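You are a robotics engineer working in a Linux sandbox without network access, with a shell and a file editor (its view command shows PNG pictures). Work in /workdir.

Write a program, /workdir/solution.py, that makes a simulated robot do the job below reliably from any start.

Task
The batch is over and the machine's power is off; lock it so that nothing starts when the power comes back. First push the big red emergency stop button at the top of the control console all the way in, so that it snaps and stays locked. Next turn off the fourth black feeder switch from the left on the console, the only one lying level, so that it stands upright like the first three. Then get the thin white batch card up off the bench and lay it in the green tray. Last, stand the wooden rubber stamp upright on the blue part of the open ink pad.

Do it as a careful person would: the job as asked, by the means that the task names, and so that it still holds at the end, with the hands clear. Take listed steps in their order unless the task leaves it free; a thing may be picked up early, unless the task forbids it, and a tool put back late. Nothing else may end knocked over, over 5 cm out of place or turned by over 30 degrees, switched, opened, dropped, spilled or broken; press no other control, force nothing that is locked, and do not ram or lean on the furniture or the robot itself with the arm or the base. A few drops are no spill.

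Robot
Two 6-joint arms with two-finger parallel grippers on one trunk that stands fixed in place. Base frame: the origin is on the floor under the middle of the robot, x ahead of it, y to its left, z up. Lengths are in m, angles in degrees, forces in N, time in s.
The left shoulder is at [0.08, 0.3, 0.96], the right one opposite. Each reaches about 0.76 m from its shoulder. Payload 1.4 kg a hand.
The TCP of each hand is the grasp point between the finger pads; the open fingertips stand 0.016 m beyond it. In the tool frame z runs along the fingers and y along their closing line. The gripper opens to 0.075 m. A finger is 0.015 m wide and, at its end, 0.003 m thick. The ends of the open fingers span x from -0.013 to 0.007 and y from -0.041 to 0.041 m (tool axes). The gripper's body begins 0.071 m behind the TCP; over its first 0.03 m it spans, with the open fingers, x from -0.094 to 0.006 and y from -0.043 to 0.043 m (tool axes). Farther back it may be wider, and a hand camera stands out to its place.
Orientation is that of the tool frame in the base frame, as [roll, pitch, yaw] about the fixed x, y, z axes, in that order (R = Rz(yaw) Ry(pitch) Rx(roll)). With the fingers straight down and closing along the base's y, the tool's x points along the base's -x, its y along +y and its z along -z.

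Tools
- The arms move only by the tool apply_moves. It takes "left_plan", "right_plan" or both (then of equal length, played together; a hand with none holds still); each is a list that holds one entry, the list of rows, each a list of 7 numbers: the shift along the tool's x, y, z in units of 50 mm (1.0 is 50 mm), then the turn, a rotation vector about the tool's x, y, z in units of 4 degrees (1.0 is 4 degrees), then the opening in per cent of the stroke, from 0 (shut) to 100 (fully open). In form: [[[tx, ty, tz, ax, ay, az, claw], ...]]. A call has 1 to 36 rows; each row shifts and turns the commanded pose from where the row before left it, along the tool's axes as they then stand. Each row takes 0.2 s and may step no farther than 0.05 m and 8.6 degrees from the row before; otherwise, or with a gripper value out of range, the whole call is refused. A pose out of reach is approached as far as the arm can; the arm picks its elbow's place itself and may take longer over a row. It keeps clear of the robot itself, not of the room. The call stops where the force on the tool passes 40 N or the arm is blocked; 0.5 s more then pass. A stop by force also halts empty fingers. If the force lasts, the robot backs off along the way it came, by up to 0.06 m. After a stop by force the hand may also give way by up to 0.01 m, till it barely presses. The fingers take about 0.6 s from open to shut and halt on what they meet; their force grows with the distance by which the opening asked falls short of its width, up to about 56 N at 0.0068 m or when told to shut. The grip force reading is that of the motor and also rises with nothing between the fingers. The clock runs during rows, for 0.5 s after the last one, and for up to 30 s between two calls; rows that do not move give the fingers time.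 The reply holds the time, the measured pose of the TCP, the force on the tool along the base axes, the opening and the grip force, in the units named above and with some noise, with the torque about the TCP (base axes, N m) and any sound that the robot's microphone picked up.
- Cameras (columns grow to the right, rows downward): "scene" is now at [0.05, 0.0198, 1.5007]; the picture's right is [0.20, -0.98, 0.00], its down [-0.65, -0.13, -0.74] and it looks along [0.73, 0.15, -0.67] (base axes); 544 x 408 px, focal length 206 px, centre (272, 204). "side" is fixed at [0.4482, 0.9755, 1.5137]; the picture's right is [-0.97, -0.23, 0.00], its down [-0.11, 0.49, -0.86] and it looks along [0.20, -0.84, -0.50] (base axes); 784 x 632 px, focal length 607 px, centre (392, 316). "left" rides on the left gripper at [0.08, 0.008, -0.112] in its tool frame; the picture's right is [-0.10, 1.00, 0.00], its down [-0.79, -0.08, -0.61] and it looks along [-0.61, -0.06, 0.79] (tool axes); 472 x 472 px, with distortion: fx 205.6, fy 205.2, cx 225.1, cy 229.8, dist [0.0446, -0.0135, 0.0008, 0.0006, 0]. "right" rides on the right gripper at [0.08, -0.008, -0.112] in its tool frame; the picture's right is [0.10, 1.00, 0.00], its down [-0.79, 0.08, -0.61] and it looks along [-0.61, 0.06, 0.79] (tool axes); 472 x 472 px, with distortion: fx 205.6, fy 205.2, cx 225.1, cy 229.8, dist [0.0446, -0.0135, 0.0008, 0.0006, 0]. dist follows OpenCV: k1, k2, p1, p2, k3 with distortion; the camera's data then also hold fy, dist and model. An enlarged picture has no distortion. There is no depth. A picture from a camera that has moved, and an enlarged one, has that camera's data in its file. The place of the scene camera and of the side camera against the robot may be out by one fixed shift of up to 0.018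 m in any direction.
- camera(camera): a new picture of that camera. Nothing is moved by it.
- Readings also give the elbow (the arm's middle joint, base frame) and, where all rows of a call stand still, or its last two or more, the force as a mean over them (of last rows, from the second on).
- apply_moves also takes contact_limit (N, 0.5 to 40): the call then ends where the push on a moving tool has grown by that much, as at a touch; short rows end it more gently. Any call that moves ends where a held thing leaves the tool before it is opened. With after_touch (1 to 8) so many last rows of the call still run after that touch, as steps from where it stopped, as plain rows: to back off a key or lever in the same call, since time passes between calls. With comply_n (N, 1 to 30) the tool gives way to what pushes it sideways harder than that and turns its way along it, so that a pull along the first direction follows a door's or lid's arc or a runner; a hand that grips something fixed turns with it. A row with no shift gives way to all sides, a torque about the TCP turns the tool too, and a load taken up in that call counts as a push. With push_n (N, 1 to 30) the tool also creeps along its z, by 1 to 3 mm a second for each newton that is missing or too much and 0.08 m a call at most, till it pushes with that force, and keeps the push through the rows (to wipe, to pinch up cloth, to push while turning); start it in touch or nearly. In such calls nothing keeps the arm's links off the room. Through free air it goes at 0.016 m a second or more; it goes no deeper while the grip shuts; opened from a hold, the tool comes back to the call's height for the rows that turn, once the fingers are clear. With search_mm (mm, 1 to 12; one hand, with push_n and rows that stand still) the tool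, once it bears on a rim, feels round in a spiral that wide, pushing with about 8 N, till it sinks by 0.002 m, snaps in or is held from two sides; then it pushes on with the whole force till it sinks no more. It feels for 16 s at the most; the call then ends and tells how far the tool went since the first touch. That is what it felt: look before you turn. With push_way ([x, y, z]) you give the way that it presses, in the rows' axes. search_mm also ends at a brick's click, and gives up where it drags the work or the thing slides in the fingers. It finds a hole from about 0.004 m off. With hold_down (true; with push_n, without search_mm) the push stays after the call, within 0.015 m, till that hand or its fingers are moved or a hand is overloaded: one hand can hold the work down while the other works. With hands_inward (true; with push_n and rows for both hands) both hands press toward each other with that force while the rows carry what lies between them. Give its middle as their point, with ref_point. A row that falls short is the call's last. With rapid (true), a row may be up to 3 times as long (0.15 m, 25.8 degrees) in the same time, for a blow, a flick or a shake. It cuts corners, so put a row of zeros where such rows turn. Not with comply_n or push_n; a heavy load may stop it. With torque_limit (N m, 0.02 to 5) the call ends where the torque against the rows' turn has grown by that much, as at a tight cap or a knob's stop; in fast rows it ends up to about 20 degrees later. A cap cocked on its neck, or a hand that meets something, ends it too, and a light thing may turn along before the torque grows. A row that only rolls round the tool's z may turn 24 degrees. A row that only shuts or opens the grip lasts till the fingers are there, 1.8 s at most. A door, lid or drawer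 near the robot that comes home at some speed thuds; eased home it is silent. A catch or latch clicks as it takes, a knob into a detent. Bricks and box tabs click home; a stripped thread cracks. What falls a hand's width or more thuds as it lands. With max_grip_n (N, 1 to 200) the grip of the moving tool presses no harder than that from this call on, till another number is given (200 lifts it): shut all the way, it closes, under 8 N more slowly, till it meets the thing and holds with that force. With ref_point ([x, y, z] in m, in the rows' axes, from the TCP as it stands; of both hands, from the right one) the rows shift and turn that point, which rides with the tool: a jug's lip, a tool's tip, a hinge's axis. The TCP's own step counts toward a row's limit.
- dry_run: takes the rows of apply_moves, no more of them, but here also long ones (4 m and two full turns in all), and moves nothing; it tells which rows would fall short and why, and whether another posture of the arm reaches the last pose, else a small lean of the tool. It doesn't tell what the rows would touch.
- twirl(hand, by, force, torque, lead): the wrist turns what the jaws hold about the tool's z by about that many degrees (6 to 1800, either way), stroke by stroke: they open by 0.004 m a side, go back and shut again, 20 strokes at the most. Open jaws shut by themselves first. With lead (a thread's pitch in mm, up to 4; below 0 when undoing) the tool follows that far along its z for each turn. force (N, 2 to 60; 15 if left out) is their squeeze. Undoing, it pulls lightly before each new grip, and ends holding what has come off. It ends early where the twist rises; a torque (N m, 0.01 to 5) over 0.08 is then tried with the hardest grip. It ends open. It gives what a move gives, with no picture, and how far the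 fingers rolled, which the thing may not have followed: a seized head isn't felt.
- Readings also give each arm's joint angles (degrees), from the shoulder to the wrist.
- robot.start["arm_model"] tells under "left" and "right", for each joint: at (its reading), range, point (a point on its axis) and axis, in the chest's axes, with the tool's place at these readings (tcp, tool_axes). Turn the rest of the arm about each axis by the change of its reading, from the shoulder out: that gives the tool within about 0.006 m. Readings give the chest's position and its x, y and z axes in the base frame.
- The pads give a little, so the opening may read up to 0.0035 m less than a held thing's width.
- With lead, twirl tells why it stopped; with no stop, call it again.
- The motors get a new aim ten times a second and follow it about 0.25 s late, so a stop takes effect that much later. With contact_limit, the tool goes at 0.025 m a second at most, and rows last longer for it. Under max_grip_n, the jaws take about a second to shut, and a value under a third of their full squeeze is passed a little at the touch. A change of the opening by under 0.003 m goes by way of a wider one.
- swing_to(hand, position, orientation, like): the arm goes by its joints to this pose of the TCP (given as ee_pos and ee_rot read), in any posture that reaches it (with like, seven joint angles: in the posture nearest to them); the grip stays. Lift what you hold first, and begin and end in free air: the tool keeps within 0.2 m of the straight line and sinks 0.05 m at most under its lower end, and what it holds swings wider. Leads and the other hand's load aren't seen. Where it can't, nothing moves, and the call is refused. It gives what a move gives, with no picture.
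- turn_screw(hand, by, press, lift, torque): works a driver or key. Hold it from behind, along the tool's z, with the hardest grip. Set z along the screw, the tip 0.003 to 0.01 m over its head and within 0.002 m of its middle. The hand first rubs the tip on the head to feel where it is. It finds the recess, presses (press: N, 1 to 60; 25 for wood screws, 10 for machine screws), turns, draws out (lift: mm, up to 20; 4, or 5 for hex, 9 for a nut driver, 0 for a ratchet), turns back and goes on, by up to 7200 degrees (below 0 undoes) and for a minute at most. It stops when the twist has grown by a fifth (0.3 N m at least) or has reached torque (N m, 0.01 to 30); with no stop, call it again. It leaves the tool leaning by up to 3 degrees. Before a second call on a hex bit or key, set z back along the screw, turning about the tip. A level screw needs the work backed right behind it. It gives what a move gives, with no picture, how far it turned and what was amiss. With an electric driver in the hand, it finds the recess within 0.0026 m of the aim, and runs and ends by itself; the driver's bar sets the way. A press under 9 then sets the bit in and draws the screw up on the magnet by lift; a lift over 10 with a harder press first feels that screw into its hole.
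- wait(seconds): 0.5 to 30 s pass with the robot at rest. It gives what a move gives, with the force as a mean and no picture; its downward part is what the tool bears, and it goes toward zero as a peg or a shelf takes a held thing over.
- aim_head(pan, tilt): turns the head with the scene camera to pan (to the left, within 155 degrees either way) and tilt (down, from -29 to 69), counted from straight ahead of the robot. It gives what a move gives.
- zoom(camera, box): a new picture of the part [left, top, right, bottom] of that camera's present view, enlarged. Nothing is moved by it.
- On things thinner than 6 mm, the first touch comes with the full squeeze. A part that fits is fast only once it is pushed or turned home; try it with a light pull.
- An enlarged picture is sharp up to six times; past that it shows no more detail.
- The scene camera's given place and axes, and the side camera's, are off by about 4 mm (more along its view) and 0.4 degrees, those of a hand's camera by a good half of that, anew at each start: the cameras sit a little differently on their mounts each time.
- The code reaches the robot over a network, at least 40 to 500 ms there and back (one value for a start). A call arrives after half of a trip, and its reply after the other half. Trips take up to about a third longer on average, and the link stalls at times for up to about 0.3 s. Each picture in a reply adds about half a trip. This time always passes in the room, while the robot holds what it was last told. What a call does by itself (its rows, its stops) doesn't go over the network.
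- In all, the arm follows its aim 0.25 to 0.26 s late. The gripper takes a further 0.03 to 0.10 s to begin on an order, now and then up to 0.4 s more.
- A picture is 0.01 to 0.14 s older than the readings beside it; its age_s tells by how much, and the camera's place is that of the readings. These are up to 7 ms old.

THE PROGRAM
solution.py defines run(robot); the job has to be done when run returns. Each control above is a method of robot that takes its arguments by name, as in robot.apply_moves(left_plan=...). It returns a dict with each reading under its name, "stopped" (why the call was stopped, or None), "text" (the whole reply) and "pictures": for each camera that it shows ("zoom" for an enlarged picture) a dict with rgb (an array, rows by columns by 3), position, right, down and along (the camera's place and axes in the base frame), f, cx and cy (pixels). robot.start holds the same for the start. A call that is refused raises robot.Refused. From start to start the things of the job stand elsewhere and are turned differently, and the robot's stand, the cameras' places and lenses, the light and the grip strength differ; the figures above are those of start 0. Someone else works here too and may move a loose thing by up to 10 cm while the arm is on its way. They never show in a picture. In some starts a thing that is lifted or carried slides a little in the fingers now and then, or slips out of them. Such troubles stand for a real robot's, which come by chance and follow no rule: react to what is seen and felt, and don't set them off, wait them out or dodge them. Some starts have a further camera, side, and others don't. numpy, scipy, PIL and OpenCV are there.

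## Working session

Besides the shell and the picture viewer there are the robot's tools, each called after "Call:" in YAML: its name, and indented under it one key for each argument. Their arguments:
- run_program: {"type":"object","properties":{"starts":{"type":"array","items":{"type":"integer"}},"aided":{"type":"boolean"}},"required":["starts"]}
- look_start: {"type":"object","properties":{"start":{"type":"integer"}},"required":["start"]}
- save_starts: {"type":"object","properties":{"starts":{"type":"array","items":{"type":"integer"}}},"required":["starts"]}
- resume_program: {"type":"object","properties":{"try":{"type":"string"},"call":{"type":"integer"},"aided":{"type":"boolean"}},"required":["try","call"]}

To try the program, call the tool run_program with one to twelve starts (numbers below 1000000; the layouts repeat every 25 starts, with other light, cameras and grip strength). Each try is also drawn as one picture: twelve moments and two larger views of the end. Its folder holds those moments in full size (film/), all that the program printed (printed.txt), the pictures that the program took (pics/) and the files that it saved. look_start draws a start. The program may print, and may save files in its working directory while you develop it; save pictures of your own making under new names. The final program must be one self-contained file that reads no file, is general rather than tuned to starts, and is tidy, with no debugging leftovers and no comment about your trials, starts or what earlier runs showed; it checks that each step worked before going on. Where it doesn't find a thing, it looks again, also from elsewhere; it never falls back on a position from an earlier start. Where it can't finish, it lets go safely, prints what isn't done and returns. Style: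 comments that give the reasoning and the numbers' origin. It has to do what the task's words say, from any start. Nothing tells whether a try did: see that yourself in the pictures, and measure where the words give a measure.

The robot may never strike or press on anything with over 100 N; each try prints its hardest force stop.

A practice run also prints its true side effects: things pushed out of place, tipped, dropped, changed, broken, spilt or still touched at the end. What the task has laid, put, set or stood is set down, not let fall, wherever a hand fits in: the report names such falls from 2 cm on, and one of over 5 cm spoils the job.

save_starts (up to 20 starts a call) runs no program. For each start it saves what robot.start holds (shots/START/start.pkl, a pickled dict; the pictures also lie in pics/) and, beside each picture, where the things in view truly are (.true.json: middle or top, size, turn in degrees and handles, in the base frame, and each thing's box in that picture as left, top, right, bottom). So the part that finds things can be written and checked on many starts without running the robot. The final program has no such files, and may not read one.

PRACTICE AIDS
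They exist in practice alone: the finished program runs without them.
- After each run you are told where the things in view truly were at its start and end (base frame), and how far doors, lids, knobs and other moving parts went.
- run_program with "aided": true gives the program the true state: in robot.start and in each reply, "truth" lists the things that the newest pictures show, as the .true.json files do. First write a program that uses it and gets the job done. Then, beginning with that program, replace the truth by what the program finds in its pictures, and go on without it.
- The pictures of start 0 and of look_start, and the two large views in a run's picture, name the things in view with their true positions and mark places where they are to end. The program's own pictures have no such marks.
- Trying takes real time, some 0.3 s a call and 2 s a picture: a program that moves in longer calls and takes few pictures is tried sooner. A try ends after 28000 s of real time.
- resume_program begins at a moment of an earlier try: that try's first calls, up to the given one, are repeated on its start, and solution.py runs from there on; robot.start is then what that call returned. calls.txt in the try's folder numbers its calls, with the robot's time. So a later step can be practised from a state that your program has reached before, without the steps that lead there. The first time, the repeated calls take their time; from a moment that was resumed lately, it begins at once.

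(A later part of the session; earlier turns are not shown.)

```bash
cd /workdir && cat src/e_room.py
```

```text
# ---------------------------------------------------------------------------- the room

# What is fixed, as boxes (x, y, z ranges) in the console's frame.
FIXTURES = [
    ((BENCH_FRONT, 0.6), (-2.0, BENCH_LEFT), (BENCH_Z - 0.04, BENCH_Z)),  # bench top
    ((-0.5, 0.6), (-2.0, BENCH_LEFT), (-1.2, -0.363)),  # drawers with their handles
    ((-0.025, 0.3), (-0.085, 0.34), (BENCH_Z, 0.07)),  # console with its knobs
    ((-0.045, 0), (-0.021, 0.021), (-0.021, 0.021)),  # emergency stop
    ((-0.085, 0.3), (-0.55, -0.115), (BENCH_Z, -0.215)),  # feet of the press and the tester
    ((-0.04, 0.3), (-0.55, -0.115), (BENCH_Z, 0.02)),  # their columns
    ((-0.235, 0.3), (-2.0, -0.57), (BENCH_Z, -0.27)),  # scale
    ((-0.24, 0.3), (-2.0, -0.78), (BENCH_Z, -0.23)),  # bins
]
# The robot's own crossbeam and mast (base frame), as far out as dry_run keeps the arms off them.
TRUNK = [(Pose(), ((-0.08, 0.18), (-0.46, 0.46), (0.7, 0.86))),
         (Pose(), ((-0.09, -0.008), (-0.04, 0.04), (0.7, 1.6)))]
WORK_AREA = np.array([-0.26, -0.14, BENCH_Z])  # the middle of the free bench
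# Boxes round the loose things, in their own frames. The pad's lid lies open toward its y.
BULK = {
    "card": [],
    "tray": [((-0.0865, 0.0865), (-0.063, 0.063), (0, TRAY_HEIGHT))],
    "pad": [((-0.055, 0.055), (-0.036, 0.108), (0, 0.016))],
    "stamp": [((-0.031, 0.031), (-0.016, 0.016), (0, 0.02)),
              ((-0.015, 0.015), (-0.015, 0.015), (0, 0.078))],
}


def distances(points, boxes):
    """Least distance of each point from boxes given as (frame, ranges); below 0 inside."""
    least = np.full(points.shape[:-1], np.inf)
    for frame, ranges in boxes:
        ranges = np.array(ranges)
        out = np.abs(frame.local(points) - ranges.mean(1)) - np.ptp(ranges, axis=1) / 2
        distance = np.linalg.norm(np.maximum(out, 0), axis=-1) + np.minimum(out.max(-1), 0)
        least = np.minimum(least, distance)
    return least


class Room:
    """Where things are, in the head camera's world, and how the arms get round them."""

    def __init__(self, robot):
        self.robot = robot
        self.arms = [Arm(robot, "left"), Arm(robot, "right")]
        self.levelling = np.eye(3)  # corrects the head camera's tilt on its mount
        self.console = None
        self.things, self.missing = {}, []
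        self.pressed, self.switch_turn = 0.0, 90.0

    @property
    def bench(self):
        return self.console.p[2] + BENCH_Z

    def inset(self, point):
        """How far a point lies in from the bench's front edge."""
        return self.console.local(point)[0] - BENCH_FRONT

    # ---- looking with the head

    def head_view(self, box=None):
        view = View(picture(self.robot, "scene", box))
        view.pose = Pose(view.pose.p, view.pose.R @ self.levelling)
        for arm in self.arms:
            centres, radii = arm.balls(arm.joints, arm.width, arm.load)
            for centre, radius in zip(centres[0], radii):
                view.hide(centre + BALL * (1.15 * radius + 0.003))
        return view

    def clear_view(self):
        for arm in self.arms:
            self.park(arm)
        return self.head_view()

    def aim_head(self, point):
        pan, tilt = self.facing(point)
        self.robot.aim_head(pan=float(pan), tilt=float(np.clip(tilt, 20, 65)))

    def facing(self, point):
        to_point = point - self.robot.start["pictures"]["scene"]["position"]
        return heading(to_point), -heading([np.hypot(*to_point[:2]), to_point[2]])

    @staticmethod
    def frame(view, points):
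        """The box of a picture that holds the points, enlarged by five times at the most."""
        pixels = view.project(points)
        size = np.array([view.width, view.height])
        part = np.clip((np.ptp(pixels, axis=0) / size).max(), 0.2, 0.98) * size
        corner = np.clip((pixels.min(0) + pixels.max(0) - part) / 2, 0, size - part)
        return [*corner, *(corner + part)]

    def find_console(self):
        for pan in (None, 0, 45, -45, 90, -90):
            if pan is not None:
                self.robot.aim_head(pan=pan, tilt=35)
            view = self.head_view()
            score, guess = best_by_marks(view, consoles_anywhere(view), 5)
            if score < 5:
                continue
            # Aimed between the console and the free bench, the camera takes in the whole job.
            self.aim_head(guess(WORK_AREA + [0.04, 0.11, 0]))
            near = self.head_view(self.frame(self.head_view(), guess(PANEL)))
            _, start = best_by_marks(near, consoles_near(near, guess), 12)
            fit = Fit(near, console_parts(0, 90), start, guess, spread(0.1, (0.5, 0.5, 20)),
                      (14, 10, 7, 4, 3, 3))
            if fit.agree > 0.6 and fit.count > 150:
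                # The console stands upright, so any lean that it shows is the camera's.
                upright = Rotation.align_vectors([UP], [fit.pose.R[:, 2]])[0].as_matrix()
                self.levelling = near.pose.R.T @ upright @ near.pose.R
                self.console = Pose(near.pose.p + upright @ (fit.pose.p - near.pose.p),
                                    upright @ fit.pose.R)
                return
        raise Trouble("the console was not found")

    def on_bench(self, places):
        """Whether loose things can be there: in front of the machines and short of the bins."""
        x, y, _ = np.moveaxis(self.console.local(places), -1, 0)
        return (x > BENCH_FRONT - 0.01) & (x < -0.03) & (y > -0.65) & (y < BENCH_LEFT)

    def stances(self, kind, place):
        turns = np.arange(0, 360, 6) if kind == "card" else np.arange(0, 180, 10)
        return [Pose(place, rz(turn)) for turn in turns]

    def unmasked(self, kind, view):
        """The view, with the stamp masked out where it stands in front of another thing."""
        if kind != "stamp" and "stamp" in self.things:
            for _, points, _ in PARTS["stamp"]:
                view.hide(self.things["stamp"](points))
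        return view

    def locate(self, kind, wide, enlarge, place, radius, sigma):
        """Seek a thing round a place in a picture, and fit it in an enlarged one; or None."""
        barred, body = [], np.vstack([points for _, points, _ in PARTS[kind]])

        def allowed(places):
            far = [np.linalg.norm(places - p, axis=-1) > 0.04 for p in barred]
            return np.all([self.on_bench(places)] + far, axis=0)

        for _ in range(3):
            score, rough = search(wide, kind, self.stances(kind, place), radius, allowed)
            if score < 0.18:
                break
            barred.append(rough.p)
            margin = 0.02 + 0.04 * np.linalg.norm(rough.p - wide.pose.p)
            near = self.unmasked(kind, enlarge(self.frame(wide, padded(rough(body), margin))))
            score, guess = search(near, kind, self.stances(kind, rough.p), 0.04, self.on_bench)
            if score > 0.25:
                fit = Fit(near, PARTS[kind], guess, guess, sigma)
                if fit.agree > 0.5 and fit.count > 20:
                    return fit
        return None

    def note(self, kind, seen, view):
        """Remember a thing's place, standing level on the bench or, the stamp, on the pad."""
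        pose = Pose([*seen.p[:2], self.bench], rz(seen.yaw))
        if kind == "stamp" and "pad" in self.things:
            ray = seen.p - view.pose.p
            raised = seen.p + ray * (self.bench + PAD_TOP - seen.p[2]) / ray[2]
            if (np.abs(self.things["pad"].local(raised)[:2]) < PAD + 0.005).all():
                pose = Pose(raised, pose.R)
        if kind == "pad":
            # The blue part looks the same both ways round; the dark lid tells which it is.
            lid = box((-0.03, 0, 0.03), (0.05, 0.07, 0.09), [0.005])
            sides = [view.project(pose(lid * [1, side, 1])) for side in (1, -1)]
            dark = [np.where(view.shows(pixels), sample(view.share("dark"), pixels[None])[0], 0.3)
                    for pixels in sides]
            if dark[1].mean() > dark[0].mean():
                pose = pose * Pose(R=rz(180))
        self.things[kind] = pose
        return pose

    def spot(self, kind, view):
        """Find a thing anywhere on the bench in a picture of the head camera; or None."""
        fit = self.locate(kind, view, self.head_view, self.console(WORK_AREA), 0.55,
                          spread((0.03, 0.03, 0.001), (0.2, 0.2, 30)))
        return fit and self.note(kind, fit.pose, fit.view)

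    def survey(self):
        """Find the loose things anew: any of them may have been moved."""
        view = self.clear_view()
        self.missing = [kind for kind in BULK if not self.spot(kind, view)]

    def require(self, *kinds):
        """Look again for what the survey has missed: with the head turned, then from the hands."""
        for kind in set(kinds) & set(self.missing):
            for aside in (0.3, -0.3, 0):
                self.aim_head(self.console(WORK_AREA + [0, aside, 0]))
                if kind in self.missing and self.spot(kind, self.head_view()):
                    self.missing.remove(kind)
            if kind in self.missing and not any(self.scan(arm, kind) for arm in self.arms):
                raise Trouble(f"the {kind} was not found")

    # ---- looking with a hand

    def sight_console(self, arm):
        """Calibrate the arm on the console; says whether its camera made that out."""
        view = arm.view()
        distance = np.linalg.norm(self.console(PANEL.mean(0)) - view.pose.p)
        if distance > 0.33:  # from there on the panel fills less than half of the picture
            view = arm.view(self.frame(view, padded(self.console(PANEL), 0.1 * distance)))
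        _, start = best_by_marks(view, consoles_near(view, self.console), 12)
        fit = Fit(view, console_parts(self.pressed, self.switch_turn), start or self.console,
                  self.console, spread(0.03, 4))
        if fit.agree < 0.65 or fit.count < 50:
            return False
        arm.learn(fit, self.console, spread(0.0005, 0.2))
        return True

    def calibrate(self, arm):
        """Show the console to a hand from well above the bench."""
        self.park(self.arms[arm is self.arms[0]])
        to_panel = self.console(PANEL.mean(0)) - arm.base
        reach, height, pitch = combinations((0.4, 0.35, 0.3), (0.2, 0.26), (95, 105))
        places = arm.base + reach[:, None] * rz(heading(to_panel))[:, 0]
        places[:, 2] = self.bench + height
        poses = Pose(places, rz(heading(to_panel)) @ ry(pitch))
        for i in np.argsort(-self.rate(arm, [poses]), kind="stable")[:3]:
            self.travel(arm, poses[i])
            if self.sight_console(arm):
                return

    def scan(self, arm, kind):
        """Seek a thing from a few places above the bench; says whether it was found."""
        self.park(self.arms[arm is self.arms[0]])
        for azimuth in (0, 30, 60, -30):
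            ahead = rz(arm.side * azimuth)
            pose = Pose([*(arm.base + 0.38 * ahead[:, 0])[:2], self.bench + 0.2], ahead @ ry(125))
            if np.isfinite(self.rate(arm, [pose])).all():
                self.travel(arm, pose)
                fit = self.locate(kind, arm.view(), arm.view, np.append(pose.p[:2], self.bench),
                                  0.35, spread((0.03, 0.03, 0.003), (1, 1, 30)))
                if fit:
                    self.note(kind, fit.pose, fit.view)
                    return True
        return False

    def sight(self, arm, kind, shifted=False):
        """Measure a thing from the hand, calibrating the arm; None if it is not in view.

        Gives its pose, and whether it has left the place where it was last seen.
        """
        before = self.things[kind]
        fit = self.locate(kind, arm.view(), arm.view, before.p, 0.13,
                          spread((0.03, 0.03, 0.012), (3, 3, 30)))
        if fit is None:
            return None, True
        # The bench gives its height and level. If it has not been moved, the head camera's
        # measure also gives its place.
        if abs(wrap(fit.pose.yaw - before.yaw)) > 90:
            fit.pose = fit.pose * Pose(R=rz(180))
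        truly = before
        sigma = spread((0.003, 0.003, 0.001), (0.3, 0.3, 2))
        shifted = shifted or arm.surprise(fit, truly, sigma) > 3.5
        if shifted:
            truly = Pose([*fit.pose.p[:2], self.bench], rz(fit.pose.yaw))
            sigma = spread((0.3, 0.3, 0.001), (0.3, 0.3, 60))
        return self.note(kind, arm.learn(fit, truly, sigma), fit.view), shifted

    def confirm(self, arm, kind):
        """The thing's pose as the hand sees it, provided that it still lies where it lay."""
        pose, shifted = self.sight(arm, kind)
        if shifted:
            arm.doubt += 0.3 * FIRST_DOUBT  # it may just as well be the arm that is off
            raise Trouble(f"the {arm.name} hand does not find the {kind} where it was")
        return pose

    def find_again(self, arm, kind):
        """With a load in the hand, check where it is to go; says whether that is unmoved."""
        pose, shifted = self.sight(arm, kind)
        if pose is None and self.spot(kind, self.head_view()) is None:
            raise Trouble(f"the {kind} is out of sight")
        return not shifted

    # ---- keeping clear

    def obstacles(self, skip=()):
        boxes = [(self.console, ranges) for ranges in FIXTURES]
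        return boxes + [(pose, ranges) for kind, pose in self.things.items()
                        if kind not in skip for ranges in BULK[kind]]

    def clearance(self, arm, q, width=None, load=None, skip=(), touching=False, also=()):
        """For each posture, the least gap to the room and the rest of the robot.

        With touching, the fingers' last 45 mm are left out.
        """
        hand = arm.opening if width is None else width, arm.load if load is None else load
        centres, radii = arm.balls(q, *hand)
        gaps = distances(centres, self.obstacles(skip) + list(also)) - radii
        if touching:
            gaps[:, :4] = np.inf
        as_read = arm.balls(q - arm.errors[:6], *hand)[0] - arm.errors[6:9]
        gaps = np.minimum(gaps, distances(as_read, TRUNK) - radii)
        other = self.arms[arm is self.arms[0]]
        places, sizes = other.balls(other.joints, other.width, other.load)
        feet = [a.base - UP * down for a in (other, arm) for down in (0, 0.05, 0.1)]
        places, sizes = np.vstack([places[0], feet]), np.append(sizes, [0.055] * 6)
        apart = np.linalg.norm(centres[:, :, None] - places, axis=-1) - sizes - radii[:, None]
        apart[:, -5:, -3:] = np.inf  # the upper arm and forearm start at their own foot
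        return np.minimum(gaps, apart.min(2)).min(1)

    def rate(self, arm, poses, **options):
        """How well an arm takes all these poses, for each of their stack: 0 to 2, or -inf."""
        q = np.array([np.atleast_2d(arm.solve(pose)) for pose in poses])
        leeway = arm.leeway(q).min(0)
        gap = np.zeros(len(leeway))
        reached = leeway > 3
        if reached.any():
            gap[reached] = np.min([self.clearance(arm, each[reached], **options) for each in q], 0)
        rating = np.minimum(leeway / 15, 1) + np.minimum(gap / 0.025, 1)
        for posture in arm.tried:  # a second attempt had better differ from the first
            rating -= 0.5 * (np.abs(q - posture).max(-1) < 10).any(0)
        return np.where(gap > 0.003, rating, -np.inf)

    def choose(self, what, rating_of, arms=None):
        """The arm and the number of the option that are rated best."""
        arms = arms or self.arms
        ratings = np.array([rating_of(arm) for arm in arms])
        if not np.isfinite(ratings).any():
            raise Trouble(f"no clear way to {what}")
        which, option = np.unravel_index(np.argmax(ratings), ratings.shape)
        return arms[which], option

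    def keeps_clear(self, arm, ends, margin):
        """A test for postures on a way. Its ends may be close to things; the rest may not."""
        end_gaps, end_places = self.clearance(arm, ends), arm.chain(ends)[4]

        def clear(q):
            away = np.linalg.norm(arm.chain(q)[4][:, None] - end_places, axis=-1)
            needed = np.minimum(margin, (end_gaps - 0.003 + 0.2 * away).min(1))
            return self.clearance(arm, q) >= needed

        return clear

    def route(self, arm, goal, margin):
        """Postures through which the arm gets clear to the goal: a lazily checked road map."""
        start = arm.joints
        ends = np.array([start, goal])
        clear = self.keeps_clear(arm, ends, margin)
        nodes = []
        for end in ends:
            pose = arm.forward(end)
            nodes += [arm.backward(pose.shifted(up * UP - back * pose.R[:, 2]))
                      for up in (0, 0.05, 0.1, 0.16) for back in (0, 0.05, 0.1) if up or back]
            nodes += [[end[0], -15, 100, bend, *end[4:]] for bend in (0, 45)]
        chance = np.random.default_rng(0)
        nodes += list(start + chance.random((120, 1)) * (goal - start)
                      + chance.normal(0, 22, (120, 6)) - [0, 15, 10, 0, 0, 0])
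        nodes = np.array(nodes)[arm.leeway(nodes) > 4]
        nodes = np.vstack([ends, nodes[clear(nodes)]])
        cost = 10 + np.linalg.norm((nodes[:, None] - nodes) * [1, 1, 1, 0.6, 0.6, 0.4], axis=-1)
        checked = set()
        for _ in range(1500):
            length, previous = dijkstra(cost, indices=0, return_predecessors=True)
            if not np.isfinite(length[1]):
                break
            way = [1]
            while way[0] != 0:
                way.insert(0, previous[way[0]])
            for i, j in set(zip(way, way[1:])) - checked:
                count = int(np.abs(nodes[i] - nodes[j]).max() / 2) + 2
                if clear(np.linspace(nodes[i], nodes[j], count)).all():
                    checked.add((i, j))
                else:
                    cost[i, j] = cost[j, i] = np.inf
                    break
            else:
                return list(nodes[way[1:]])
        raise Trouble(f"no clear way for the {arm.name} arm")

    def travel(self, arm, goal, speed=1.0):
        """Take the arm to a pose or posture. The margin covers an arm not yet calibrated."""
        arm.renew_aim()
        q = arm.solve(goal) if isinstance(goal, Pose) else goal
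        if arm.leeway(q) < 0:
            raise Trouble(f"the {arm.name} arm cannot reach there")
        for margin in (0.05, 0.03, 0.015):
            try:
                corners = self.route(arm, q, margin)
                break
            except Trouble:
                if margin == 0.015:
                    raise
        arm.sweep(corners, speed)

    def carry(self, arm, goal):
        """Carry a thing low and over the bench, where a slip does the least harm."""
        start, inward = arm.pose, self.console.R[:, 0]
        overhang = max(0, 0.06 - self.inset(start(arm.load[:, :3].mean(0))))
        for height in max(start.p[2], goal.p[2]) + np.arange(0, 0.15, 0.02):
            corners = [start, start.shifted((height - start.p[2]) * UP + overhang * inward),
                       goal.shifted((height - goal.p[2]) * UP), goal]
            path = np.array([arm.solve(pose) for a, b in zip(corners, corners[1:])
                             for pose in between(a, b, 0.012, 4)])
            if arm.leeway(path).min() > 2 and np.abs(np.diff(path, axis=0)).max() < 15:
                if self.keeps_clear(arm, path[[0, -1]], 0.02)(path).all():
                    stopped = arm.follow(path)
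                    if stopped:
                        raise Trouble(f"the {arm.name} arm was stopped on its way: {stopped}")
                    return
        self.travel(arm, goal, 0.5)

    def park(self, arm):
        if np.abs(arm.joints - PARKED).max() > 10:
            self.travel(arm, PARKED)

    def take(self, arm, goal, opening):
        """Bring one arm to a pose, with the other one out of the way."""
        self.park(self.arms[arm is self.arms[0]])
        arm.opening = opening
        self.travel(arm, goal)

    def set_down(self, arm, poses, opening):
        """Lower the load to the first of the poses, let go, and leave by the others."""
        above = poses[0].shifted(0.015 * UP)
        if arm.pose.gap(above)[0] > 0.05:
            self.carry(arm, above)
        arm.move(above, step=0.006)
        arm.move(poses[0], step=0.003, free=False)
        arm.release(poses, opening)

    def let_go(self, arm):
        """Put a load back where it came from or, failing that, down where the hand is."""
        if len(arm.load):
            try:
                self.set_down(arm, *arm.way_back)
            except Trouble:
                if len(arm.load):
                    height = (arm.pose(arm.load[:, :3])[:, 2] - arm.load[:, 3]).min() - self.bench
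                    arm.send(between(arm.aim, arm.aim.shifted(-height * UP), 0.004, 4),
                             contact_limit=15)
                    arm.grip(arm.way_back[1])
                    arm.load = NO_LOAD

    def fold_arms(self):
        """Before the room is known: up from the bench's edge, in to the shoulder, then aside."""
        for arm in self.arms:
            rise = 1.02 - arm.pose.p[2]
            if rise > 0:
                arm.send(between(arm.aim, arm.aim.shifted(rise * UP), 0.03, 5))
            arm.renew_aim()
            arm.sweep([np.append(arm.joints[0], PARKED[1:]), PARKED])
```

```bash
cd /workdir && cat src/g_card.py src/h_stamp.py src/z_run.py
```

```text
# ---------------------------------------------------------------------------- the card
# It is too thin to be picked off the bench, and it must not be squeezed edge to edge. So a
# fingertip slides it over the bench's edge, and the hand pinches the overhang face to face.

CARD_INSET = 0.014  # its middle stays this far from the edge, so that it cannot tip off
PINCH_OPENING, RELEASE_OPENING = 0.024, 0.012
CARD_CORNERS = slab(CARD, [0.0])
CARD_POINTS = box(np.linspace(-1, 1, 9), np.linspace(-1, 1, 6), [0]) * [*CARD, 0]
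TRAY_INSIDE = TRAY - 0.003


def tray_walls(tray):
    walls = [((-0.0865, 0.0865), (y - 0.0045, y + 0.0045)) for y in (-0.0585, 0.0585)]
    walls += [((x - 0.0015, x + 0.0015), (-0.057, 0.057)) for x in (-0.085, 0.085)]
    return [(tray, (*wall, (0, TRAY_HEIGHT))) for wall in walls]


def card_balls(held):
    """Spheres over the card as it lies in the hand."""
    points = held(box(np.linspace(-0.054, 0.054, 5), (-0.028, 0, 0.028), [0]))
    return np.column_stack([points, np.full(len(points), 0.012)])


def card_radius(angle):
    """From the card's middle to its rim, at an angle to its long side."""
    angle = np.radians(angle)
    return 1 / np.maximum(np.abs(np.cos(angle)) / CARD[0], np.abs(np.sin(angle)) / CARD[1])


def pinch_pose(card, angle, pitch, roll, bite=0.022):
    """The fingers above and below the card, pointing at its middle and a bite in from its rim."""
    ahead = card.R @ rz(angle)
    tips = card.p - ahead[..., 0] * np.expand_dims(card_radius(angle) - bite, -1)
    return fingertips_at(tips, ahead @ ry(90 + pitch) @ rz(roll))


def lay_way(room, arm, held):
    """The flattest way to put the card in the tray, far end down: rating, pose above, pose."""
    tray, hand = room.things["tray"], held.inverse()
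    turn, skew, tilt, along, across = combinations(
        (0, 180, 6, -6, 174, 186), range(-45, 46, 15), range(15, 71, 5), (-1, 0, 1), (-1, 0, 1))
    # Lying flat it keeps 9 mm from the walls; it is tilted up about its far corner or side.
    corners = Pose(R=rz(turn))(CARD_CORNERS)
    shift = np.column_stack([along, across, 0 * turn]) * np.append(
        TRAY_INSIDE - 0.009 - corners.max(1)[:, :2], np.zeros((len(turn), 1)), 1)
    downhill = rz(turn + heading(hand.R[:, 2]) + skew)
    foot = corners[np.arange(len(turn)), apply(corners, downhill[..., 0]).argmax(1)]
    tilting = downhill @ ry(tilt) @ np.swapaxes(downhill, 1, 2)
    cards = Pose(shift + TRAY_FLOOR * UP + foot - apply(tilting, foot), tilting @ rz(turn))
    inside = (np.abs(cards(CARD_CORNERS)[..., :2]) < TRAY_INSIDE - 0.008).all((1, 2))
    possible = inside & (arm.leeway(arm.solve(tray * cards * hand)) > 3)
    cards, shift = cards[possible], shift[possible]
    balls = hand_balls(RELEASE_OPENING, arm.side)
    gaps = (distances((cards * hand)(balls[:, :3]), tray_walls(Pose())) - balls[:, 3]).min(1)
    merit = (100 * np.minimum(gaps, 0.008) - 80 * cards.p[:, 2]
             - 10 * np.linalg.norm(shift, axis=1) - 100 * (gaps < 0.001))
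    best = np.argsort(-merit)[:60]
    best = best[merit[best] > -50]
    if not len(best):
        return -np.inf, None, None
    # It comes in on a slant, so that it is in the middle of the tray as it passes the rim.
    poses = tray * cards[best] * hand
    above = tray * cards[best].shifted(0.055 * UP - 1.8 * shift[best]) * hand
    ratings = merit[best] + room.rate(arm, [poses, above], skip=["tray"], width=RELEASE_OPENING,
                                      load=NO_LOAD, touching=True)
    return ratings.max(), above[ratings.argmax()], poses[ratings.argmax()]


class Pinches:
    """The ways to pinch a card at the edge, every 10 degrees, and to turn it there by so much."""

    def __init__(self, room, card, turn=0):
        self.card, self.turn = card, turn
        square = 10 * round((room.console.yaw - card.yaw) / 10)
        self.angle, self.pitch, self.roll = combinations(
            square + np.arange(-40, 41, 10), (0, 6, 12, 18), (90, -90))
        slant = wrap(card.yaw + self.angle - room.console.yaw)
        slant = np.radians(np.minimum(np.maximum(np.abs(slant), np.abs(slant + turn)), 80))
        # The fingertips, 15 mm wide, stop 4 mm short of the bench.
        inset = room.inset(card.p)
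        free = card_radius(self.angle) - (inset + 0.004) / np.cos(slant) - 0.007 * np.tan(slant)
        self.bite = np.minimum(free, 0.022)
        stations = []
        for part in {0, turn / 2, turn}:
            pose = pinch_pose(card * Pose(R=rz(part)), self.angle, self.pitch, self.roll, self.bite)
            back = pose * Pose([0, 0, -0.035])
            stations += [pose, back, back.shifted(0.06 * UP), pose.shifted(0.06 * UP)]
        merit = np.where(self.bite > 0.011, 60 * self.bite - self.pitch / 30, -np.inf)
        self.rating = {arm: merit + room.rate(arm, stations, width=PINCH_OPENING, touching=True)
                       for arm in room.arms}


class Lays(dict):
    """Ratings of laying the card by arm, angle of the pinch and roll, worked out as needed."""

    def __init__(self, room):
        super().__init__()
        self.room = room

    def __missing__(self, key):
        arm, angle, roll = key
        self[key] = lay_way(self.room, arm, pinch_pose(Pose(), angle, 0, roll).inverse())[0]
        return self[key]

    def after(self, pinches, arm):
        """Ratings of the pinches together with the laying that follows."""
        return np.array([rating + self[arm, angle % 180, roll] if rating > 0 else -np.inf
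                         for rating, angle, roll
                         in zip(pinches.rating[arm], pinches.angle, pinches.roll)])

    def prospect(self, card):
        """The best that can be done with a card that lies so; less if it must be turned first."""
        pinches = Pinches(self.room, card)
        return max(max(self.after(pinches, arm).max(), pinches.rating[arm].max() - 3)
                   for arm in self.room.arms)


def bring_fingertip(room, start, end, **options):
    """Bring a shut hand over a point from which it can draw its tip to another: arm and axes."""
    yaw, pitch, roll = combinations(range(-90, 91, 15), (180, 170, 160, 150, 140), (0, 60, -60))
    axes = room.console.R @ rz(yaw) @ ry(pitch) @ rz(roll)
    stations = [fingertips_at(point + height * UP, axes) for point, height in
                ((start, 0.07), (start, -0.005), ((start + end) / 2, 0), (end, -0.005), (end, 0.04))]
    merit = -(180 - pitch) / 60 - np.abs(yaw) / 300 - np.abs(roll) / 200
    arm, i = room.choose("the card", lambda arm: merit + room.rate(arm, stations, width=0,
                                                                   touching=True, **options))
    room.take(arm, stations[0][i], 0.0)
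    return arm, axes[i]


def draw(arm, axes, start, end):
    """Press the fingertips down at one point, draw them to another, and lift them."""
    # The arm is a spring: aiming 12 mm too low presses with about 7 N, and the hand then
    # trails by some 18 mm. Drawn faster than 15 mm a second, it slips on the card.
    aim, goal = (fingertips_at(point - 0.012 * UP, axes) for point in (start, end))
    way = (end - start) / np.linalg.norm(end - start)
    arm.line(aim.shifted(0.027 * UP))
    arm.line(aim, step=0.005, free=False)
    for _ in range(3):
        rest = (goal.p - arm.pose.p) * [1, 1, 0]
        if rest @ way < 0.002 or (aim.p + rest - goal.p) @ way > 0.04:
            break
        arm.line(aim.shifted(rest), step=0.003, start=aim, free=False)
        aim = aim.shifted(rest)
    arm.line(arm.pose.shifted(0.03 * UP), step=0.008, start=aim)


def slide_card(room, lays):
    """Press a fingertip on the card and draw it to the edge. It does not turn on the way."""
    console, card = room.console, room.things["card"]
    inward = console.R[:, 0]
    loose = room.obstacles()[len(FIXTURES):]
    options = []
    for aside in (0, -0.04, 0.04, -0.08, 0.08, -0.12, 0.12):
        place = console([BENCH_FRONT + CARD_INSET, console.local(card.p)[1] + aside, BENCH_Z])
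        way = Pose(np.linspace(card.p, place, 12), card.R)
        gaps = distances(way(CARD_POINTS) + 0.002 * UP, loose).min(1)
        if gaps.min() >= min(0.008, gaps[0] - 0.001) and console.local(place)[1] < BENCH_LEFT - 0.06:
            merit = lays.prospect(way[-1]) + 50 * min(gaps[3:].min(), 0.025) - 4 * abs(aside)
            options.append((merit, place))
    merit, place = max(options, key=lambda option: option[0], default=(-np.inf, None))
    if merit == -np.inf:
        raise Trouble("the card has no free way to the bench's edge")

    behind = 0.02 * inward  # pressing behind the card's middle, the tip stays on the bench
    arm, axes = bring_fingertip(room, card.p + behind, place + behind)
    card = room.confirm(arm, "card")
    arm.line(fingertips_at(card.p + behind + 0.025 * UP, axes))
    card = room.confirm(arm, "card")
    for _ in range(4):
        draw(arm, axes, card.p + behind, place + behind)
        card, _ = room.sight(arm, "card", shifted=True)
        if card is None or room.inset(card.p) < CARD_INSET + 0.003:
            return
        place = card.p + (CARD_INSET - room.inset(card.p)) * inward


def pinch_card(room, arm, pinches, i):
    """Take the card and raise its near end; gives its pose in the hand."""
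    angle, pitch, roll, bite = (values[i] for values in
                                (pinches.angle, pinches.pitch, pinches.roll, pinches.bite))
    behind = Pose([0, 0, -0.035])
    pose = pinch_pose(pinches.card, angle, pitch, roll, bite)
    room.take(arm, (pose * behind).shifted(0.06 * UP), PINCH_OPENING)
    card = room.confirm(arm, "card")
    card = card * Pose(R=rz(180 * round(wrap(card.yaw - pinches.card.yaw) / 180)))
    pose = pinch_pose(card, angle, pitch, roll, bite)
    arm.line(pose * behind)
    arm.settle(pose * behind)
    arm.move(pose, step=0.004, start=pose * behind)
    arm.expect(pose)
    # Tilt it about its far end to match the fingers, so that they do not bend it.
    held = pinch_pose(card, angle, 0, roll, bite).inverse() * card
    far = (CARD_CORNERS @ rz(angle)[:, 0]).max()
    hinge = card * Pose(R=rz(angle)) * Pose([far, 0, 0])
    raised = hinge * Pose(R=ry(pitch)) * hinge.inverse() * card * held.inverse()
    if pitch:
        arm.line(raised, step=0.004, start=pose)
    arm.grip(0, max_grip_n=40)
    arm.load = card_balls(held)
    arm.way_back = [raised, pose, pose * behind, (pose * behind).shifted(0.04 * UP)], PINCH_OPENING
    return held


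def best_turn(room, lays):
    """The turn at the edge after which the card is best laid: rating, arm, pinches, number."""
    card, loose = room.things["card"], room.obstacles()[len(FIXTURES):]
    best = (-np.inf, None, None, None)
    for turn in (20, -20, 35, -35, 50, -50, 65, -65):
        sweep = card * Pose(R=rz(np.linspace(0, turn, 8)))
        if distances(sweep(CARD_POINTS) + 0.008 * UP, loose).min() > 0.004:
            pinches, outcome = Pinches(room, card, turn), lays.prospect(sweep[-1])
            for arm, ratings in pinches.rating.items():
                rating = min(ratings.max(), 2) - 2 + outcome - abs(turn) / 200
                if rating > best[0]:
                    best = (rating, arm, pinches, ratings.argmax())
    return best


def turn_card(room, arm, pinches, i):
    """Turn the card about its middle and leave it at the edge, to be taken another way."""
    pinch_card(room, arm, pinches, i)
    middle = room.things["card"].p
    poses, opening = arm.way_back
    spin = Pose(middle, rz(np.linspace(0, pinches.turn, 20))) * Pose(-middle)
    arm.follow(arm.solve((spin * poses[0]).shifted(0.01 * UP)))
    room.set_down(arm, [spin[-1] * pose for pose in poses], opening)


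def lay_card(room, arm, pinches, i):
    held = pinch_card(room, arm, pinches, i)
    arm.tried.append(arm.joints)
    arm.move(arm.pose.shifted(0.02 * UP), step=0.005)
    for _ in range(3):
        tray = room.things["tray"]
        rating, above, pose = lay_way(room, arm, held)
        if rating == -np.inf:
            raise Trouble("the card cannot be laid in the tray as it is held")
        room.carry(arm, above)
        if room.find_again(arm, "tray"):
            break
    else:
        raise Trouble("the tray does not stay in its place")
    above, pose = (room.things["tray"] * tray.inverse() * each for each in (above, pose))
    # If the card has slid in the fingers it may come down on the rim; then try beside that.
    for back, aside in ((0, 0), (0.015, 0), (0.008, 0.014), (0.008, -0.014), (-0.012, 0), (0.01, 0)):
        offset = rz(heading(pose.R[:, 2])) @ [-back, aside, 0]
        arm.move(above.shifted(offset), step=0.008)
        arm.move(pose.shifted(offset), step=0.004, free=False)
        if arm.pose.p[2] < pose.p[2] + 0.014:
            break
    pose = pose.shifted(offset)
    slid_out = pose * Pose([0, 0, -0.035])
    arm.release([pose, slid_out, slid_out.shifted(0.04 * UP)], RELEASE_OPENING)


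def tray_view(room):
    """An enlarged picture of what shows in the tray's opening, and where in it there is paper."""
    opening = room.things["tray"](slab(TRAY_INSIDE - 0.002, [TRAY_HEIGHT]))
    view = room.head_view(room.frame(room.clear_view(), padded(opening, 0.04)))
    paper = view.share("paper") > 0.6
    view.hidden |= ~view.covered(opening)
    paper &= ~view.hidden
    # The card fills half of the opening, less what the near wall hides.
    return view, paper if paper.sum() > 0.15 * (~view.hidden).sum() else None


def card_is_laid(room):
    room.survey()
    room.require("tray")
    tray = room.things["tray"]
    view, paper = tray_view(room)
    if paper is None:
        return False
    stances = [tray * Pose(TRAY_FLOOR * UP, rz(turn)) for turn in range(0, 180, 6)]
    _, guess = search(view, "laid card", stances, 0.05, room.on_bench)
    fit = Fit(view, PARTS["laid card"], guess, guess, spread((0.02, 0.02, 0.001), (0.3, 0.3, 20)))
    corners = tray.local(fit.pose(CARD_CORNERS))[:, :2]
    return fit.agree > 0.7 and (np.abs(corners) < TRAY_INSIDE + 0.004).all()


def flatten_card(room, view, paper):
    """Draw a card that leans in the tray off the wall; it lies off the middle toward that."""
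    tray = room.things["tray"]
    ray = view.ray(np.argwhere(paper).mean(0)[::-1])
    seen = view.pose.p + ray * (tray.p[2] + TRAY_HEIGHT / 2 - view.pose.p[2]) / ray[2]
    toward = (seen - tray.p) * [1, 1, 0]
    toward /= np.linalg.norm(toward)
    start, end = (tray.p + 0.009 * UP + along * toward for along in (0.01, -0.016))
    arm, axes = bring_fingertip(room, start, end, skip=["tray"], also=tray_walls(tray))
    shift = room.confirm(arm, "tray").p - tray.p
    draw(arm, axes, start + shift, end + shift)
    arm.line(arm.pose.shifted(0.04 * UP))


def move_card(room):
    """Do what brings the card nearer to the tray from where it now lies."""
    view, paper = tray_view(room)
    if paper is not None:
        return flatten_card(room, view, paper)
    room.require("card")
    card, lays = room.things["card"], Lays(room)
    pinches = Pinches(room, card)
    direct = {arm: lays.after(pinches, arm) for arm in room.arms}
    arm = max(room.arms, key=lambda arm: direct[arm].max())
    rating = direct[arm].max()
    if rating < 2.5 and room.inset(card.p) > CARD_INSET + 0.006:
        return slide_card(room, lays)
    turned, *turning = best_turn(room, lays) if rating < 1.5 else [-np.inf]
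    if turned > rating + 0.5:
        return turn_card(room, *turning)
    if rating == -np.inf:
        return slide_card(room, lays)
    return lay_card(room, arm, pinches, direct[arm].argmax())


# ---------------------------------------------------------------------------- the stamp
# It is held by its round knob, which can be gripped from any side and under which it hangs
# upright. The block must lie along the pad, or it would stand on the pad's raised rim.

STAMP_OPENING = 0.062
STAMP_BALLS = np.array([(x, y, 0.011, 0.012) for x in (-0.022, 0, 0.022) for y in (-0.007, 0.007)]
                       + [(0, 0, 0.035, 0.012), (0, 0, KNOB_HEIGHT, KNOB_RADIUS)])


def stamp_move(room, stamp, targets, merits):
    """The best way to take the stamp to one of the targets: rating, arm, grip and target."""
    yaw, pitch = combinations(range(0, 360, 10), (180, 170, 160, 150, 140, 130, 122, 115))
    grips = Pose(stamp([0, 0, KNOB_HEIGHT]), rz(yaw) @ ry(pitch)) * Pose([0.003, 0, 0.002])
    best = (-np.inf, None, None, None)
    for arm in room.arms:
        i, j = combinations(np.flatnonzero(arm.leeway(arm.solve(grips)) > 3), range(len(merits)))
        picks, places = grips[i], targets[j] * stamp.inverse() * grips[i]
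        merit = merits[j] - (180 - pitch[i]) / 80
        leeway = np.minimum(arm.leeway(arm.solve(picks)), arm.leeway(arm.solve(places)))
        k = np.argsort(-merit - np.minimum(leeway / 15, 1))
        k = k[leeway[k] > 3][:150]
        if len(k):
            stations = [pose[k].shifted(up * UP) for pose in (picks, places) for up in (0, 0.06)]
            ratings = merit[k] + room.rate(arm, stations, width=STAMP_OPENING, load=NO_LOAD,
                                           skip=["stamp"])
            if ratings.max() > best[0]:
                k = k[ratings.argmax()]
                best = (ratings.max(), arm, picks[k], targets[j[k]])
    return best


def on_pad(room):
    """The stamp's poses on the blue part, with their merits; 16 degrees still leave 7 mm."""
    flip, turn = combinations((0, 180), (0, 8, -8, 16, -16))
    return room.things["pad"] * Pose(PAD_TOP * UP, rz(flip + turn)), -np.abs(turn) / 20
def stamp_in_hand(arm, held):
    """Measure how the stamp lies in the fingers, where it may have slid or swung; or None."""
    view, knob = arm.view(hide_load=False), Pose(KNOB_HEIGHT * UP)
    fits = []
    for swing in (0, 12, -12, 25, -25):
        about = Pose((held * knob).p)
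        guess = arm.pose * about * Pose(R=ry(swing)) * about.inverse() * held * knob
        parts = [(colour, points - knob.p, layer) for colour, points, layer in PARTS["stamp"]]
        fits.append(Fit(view, parts, guess, guess, spread(0.005, 8), (14, 10, 7, 4, 3, 3)))
        if fits[-1].agree > 0.8:
            break
    fit = max(fits, key=lambda fit: fit.agree)
    return arm.pose.inverse() * fit.pose * knob.inverse() if fit.agree > 0.6 else None


def pick_stamp(room, arm, grip):
    """Take the stamp by its knob and lift it a little; gives its pose in the hand."""
    planned = room.things["stamp"]
    room.take(arm, grip.shifted(0.06 * UP), STAMP_OPENING)
    stamp = room.confirm(arm, "stamp")
    grip = grip.shifted(stamp.p - planned.p)
    arm.line(grip, step=0.006)
    arm.settle(grip)
    grip = arm.pose
    arm.grip(0, max_grip_n=50)
    if not 0.02 < arm.width < 0.036:
        arm.grip(STAMP_OPENING)
        raise Trouble("the fingers did not close on the stamp's knob")
    held = grip.inverse() * stamp
    arm.load = np.column_stack([held(STAMP_BALLS[:, :3]), STAMP_BALLS[:, 3]])
    arm.way_back = [grip, grip.shifted(0.05 * UP)], STAMP_OPENING
    del room.things["stamp"]
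    arm.tried.append(arm.joints)
    arm.move(grip.shifted(0.02 * UP), step=0.005)
    return held


def stand_on_pad(room, arm, held):
    for _ in range(3):
        targets, merits = on_pad(room)
        places = targets * held.inverse()
        _, i = room.choose("the pad with the stamp", lambda arm: merits + room.rate(
            arm, [places, places.shifted(0.05 * UP)], width=STAMP_OPENING, load=NO_LOAD), [arm])
        room.carry(arm, places[i].shifted(0.03 * UP))
        if room.find_again(arm, "pad"):
            break
    else:
        raise Trouble("the pad does not stay in its place")
    held = stamp_in_hand(arm, held) or held
    target = on_pad(room)[0][i]
    # Aimed 3 mm too low, it is sure to stand before the fingers open.
    place = (target * held.inverse()).shifted(-0.003 * UP)
    room.set_down(arm, [place, place.shifted(0.05 * UP)], STAMP_OPENING)
    room.things["stamp"] = target


def stamp_is_on_pad(room):
    room.survey()
    room.require("pad", "stamp")
    foot = room.things["pad"].local(room.things["stamp"](slab(BLOCK, [0])))
    return (np.abs(foot[:, :2]) < PAD).all() and foot[0, 2] > PAD_TOP / 2


def move_stamp(room):
    rating, arm, grip, target = stamp_move(room, room.things["stamp"], *on_pad(room))
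    if rating == -np.inf:
        raise Trouble("no way to take the stamp to the pad")
    stand_on_pad(room, arm, pick_stamp(room, arm, grip))


# ---------------------------------------------------------------------------- the job

# Name, test, action and the most actions; the card takes up to three even without mishap.
STEPS = [("push the emergency stop in", stop_is_in, push_stop, 4),
         ("turn the feeder switch off", switch_is_off, turn_switch, 4),
         ("lay the card in the tray", card_is_laid, move_card, 14),
         ("stand the stamp on the ink pad", stamp_is_on_pad, move_stamp, 8)]


def work_at(room, is_done, act, most):
    """Act until the pictures show the step done; says whether they do."""
    for tries in range(most + 1):
        try:
            if is_done(room):
                return True
            if tries < most:
                act(room)
        except (Trouble, room.robot.Refused) as trouble:
            print("Looking again:", trouble)
            for arm in room.arms:
                arm.tried.append(arm.joints)
                room.let_go(arm)
    return False


def run(robot):
    room, undone = Room(robot), [name for name, *_ in STEPS]
    try:
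        room.fold_arms()
        room.find_console()
        room.survey()
        for arm in room.arms:
            room.calibrate(arm)
        for name, *step in STEPS:
            if not work_at(room, *step):
                break
            undone.remove(name)
    except (Trouble, robot.Refused) as trouble:
        print("Cannot go on:", trouble)
    print("Not done: " + "; ".join(undone) if undone else "All four steps are done.")
```

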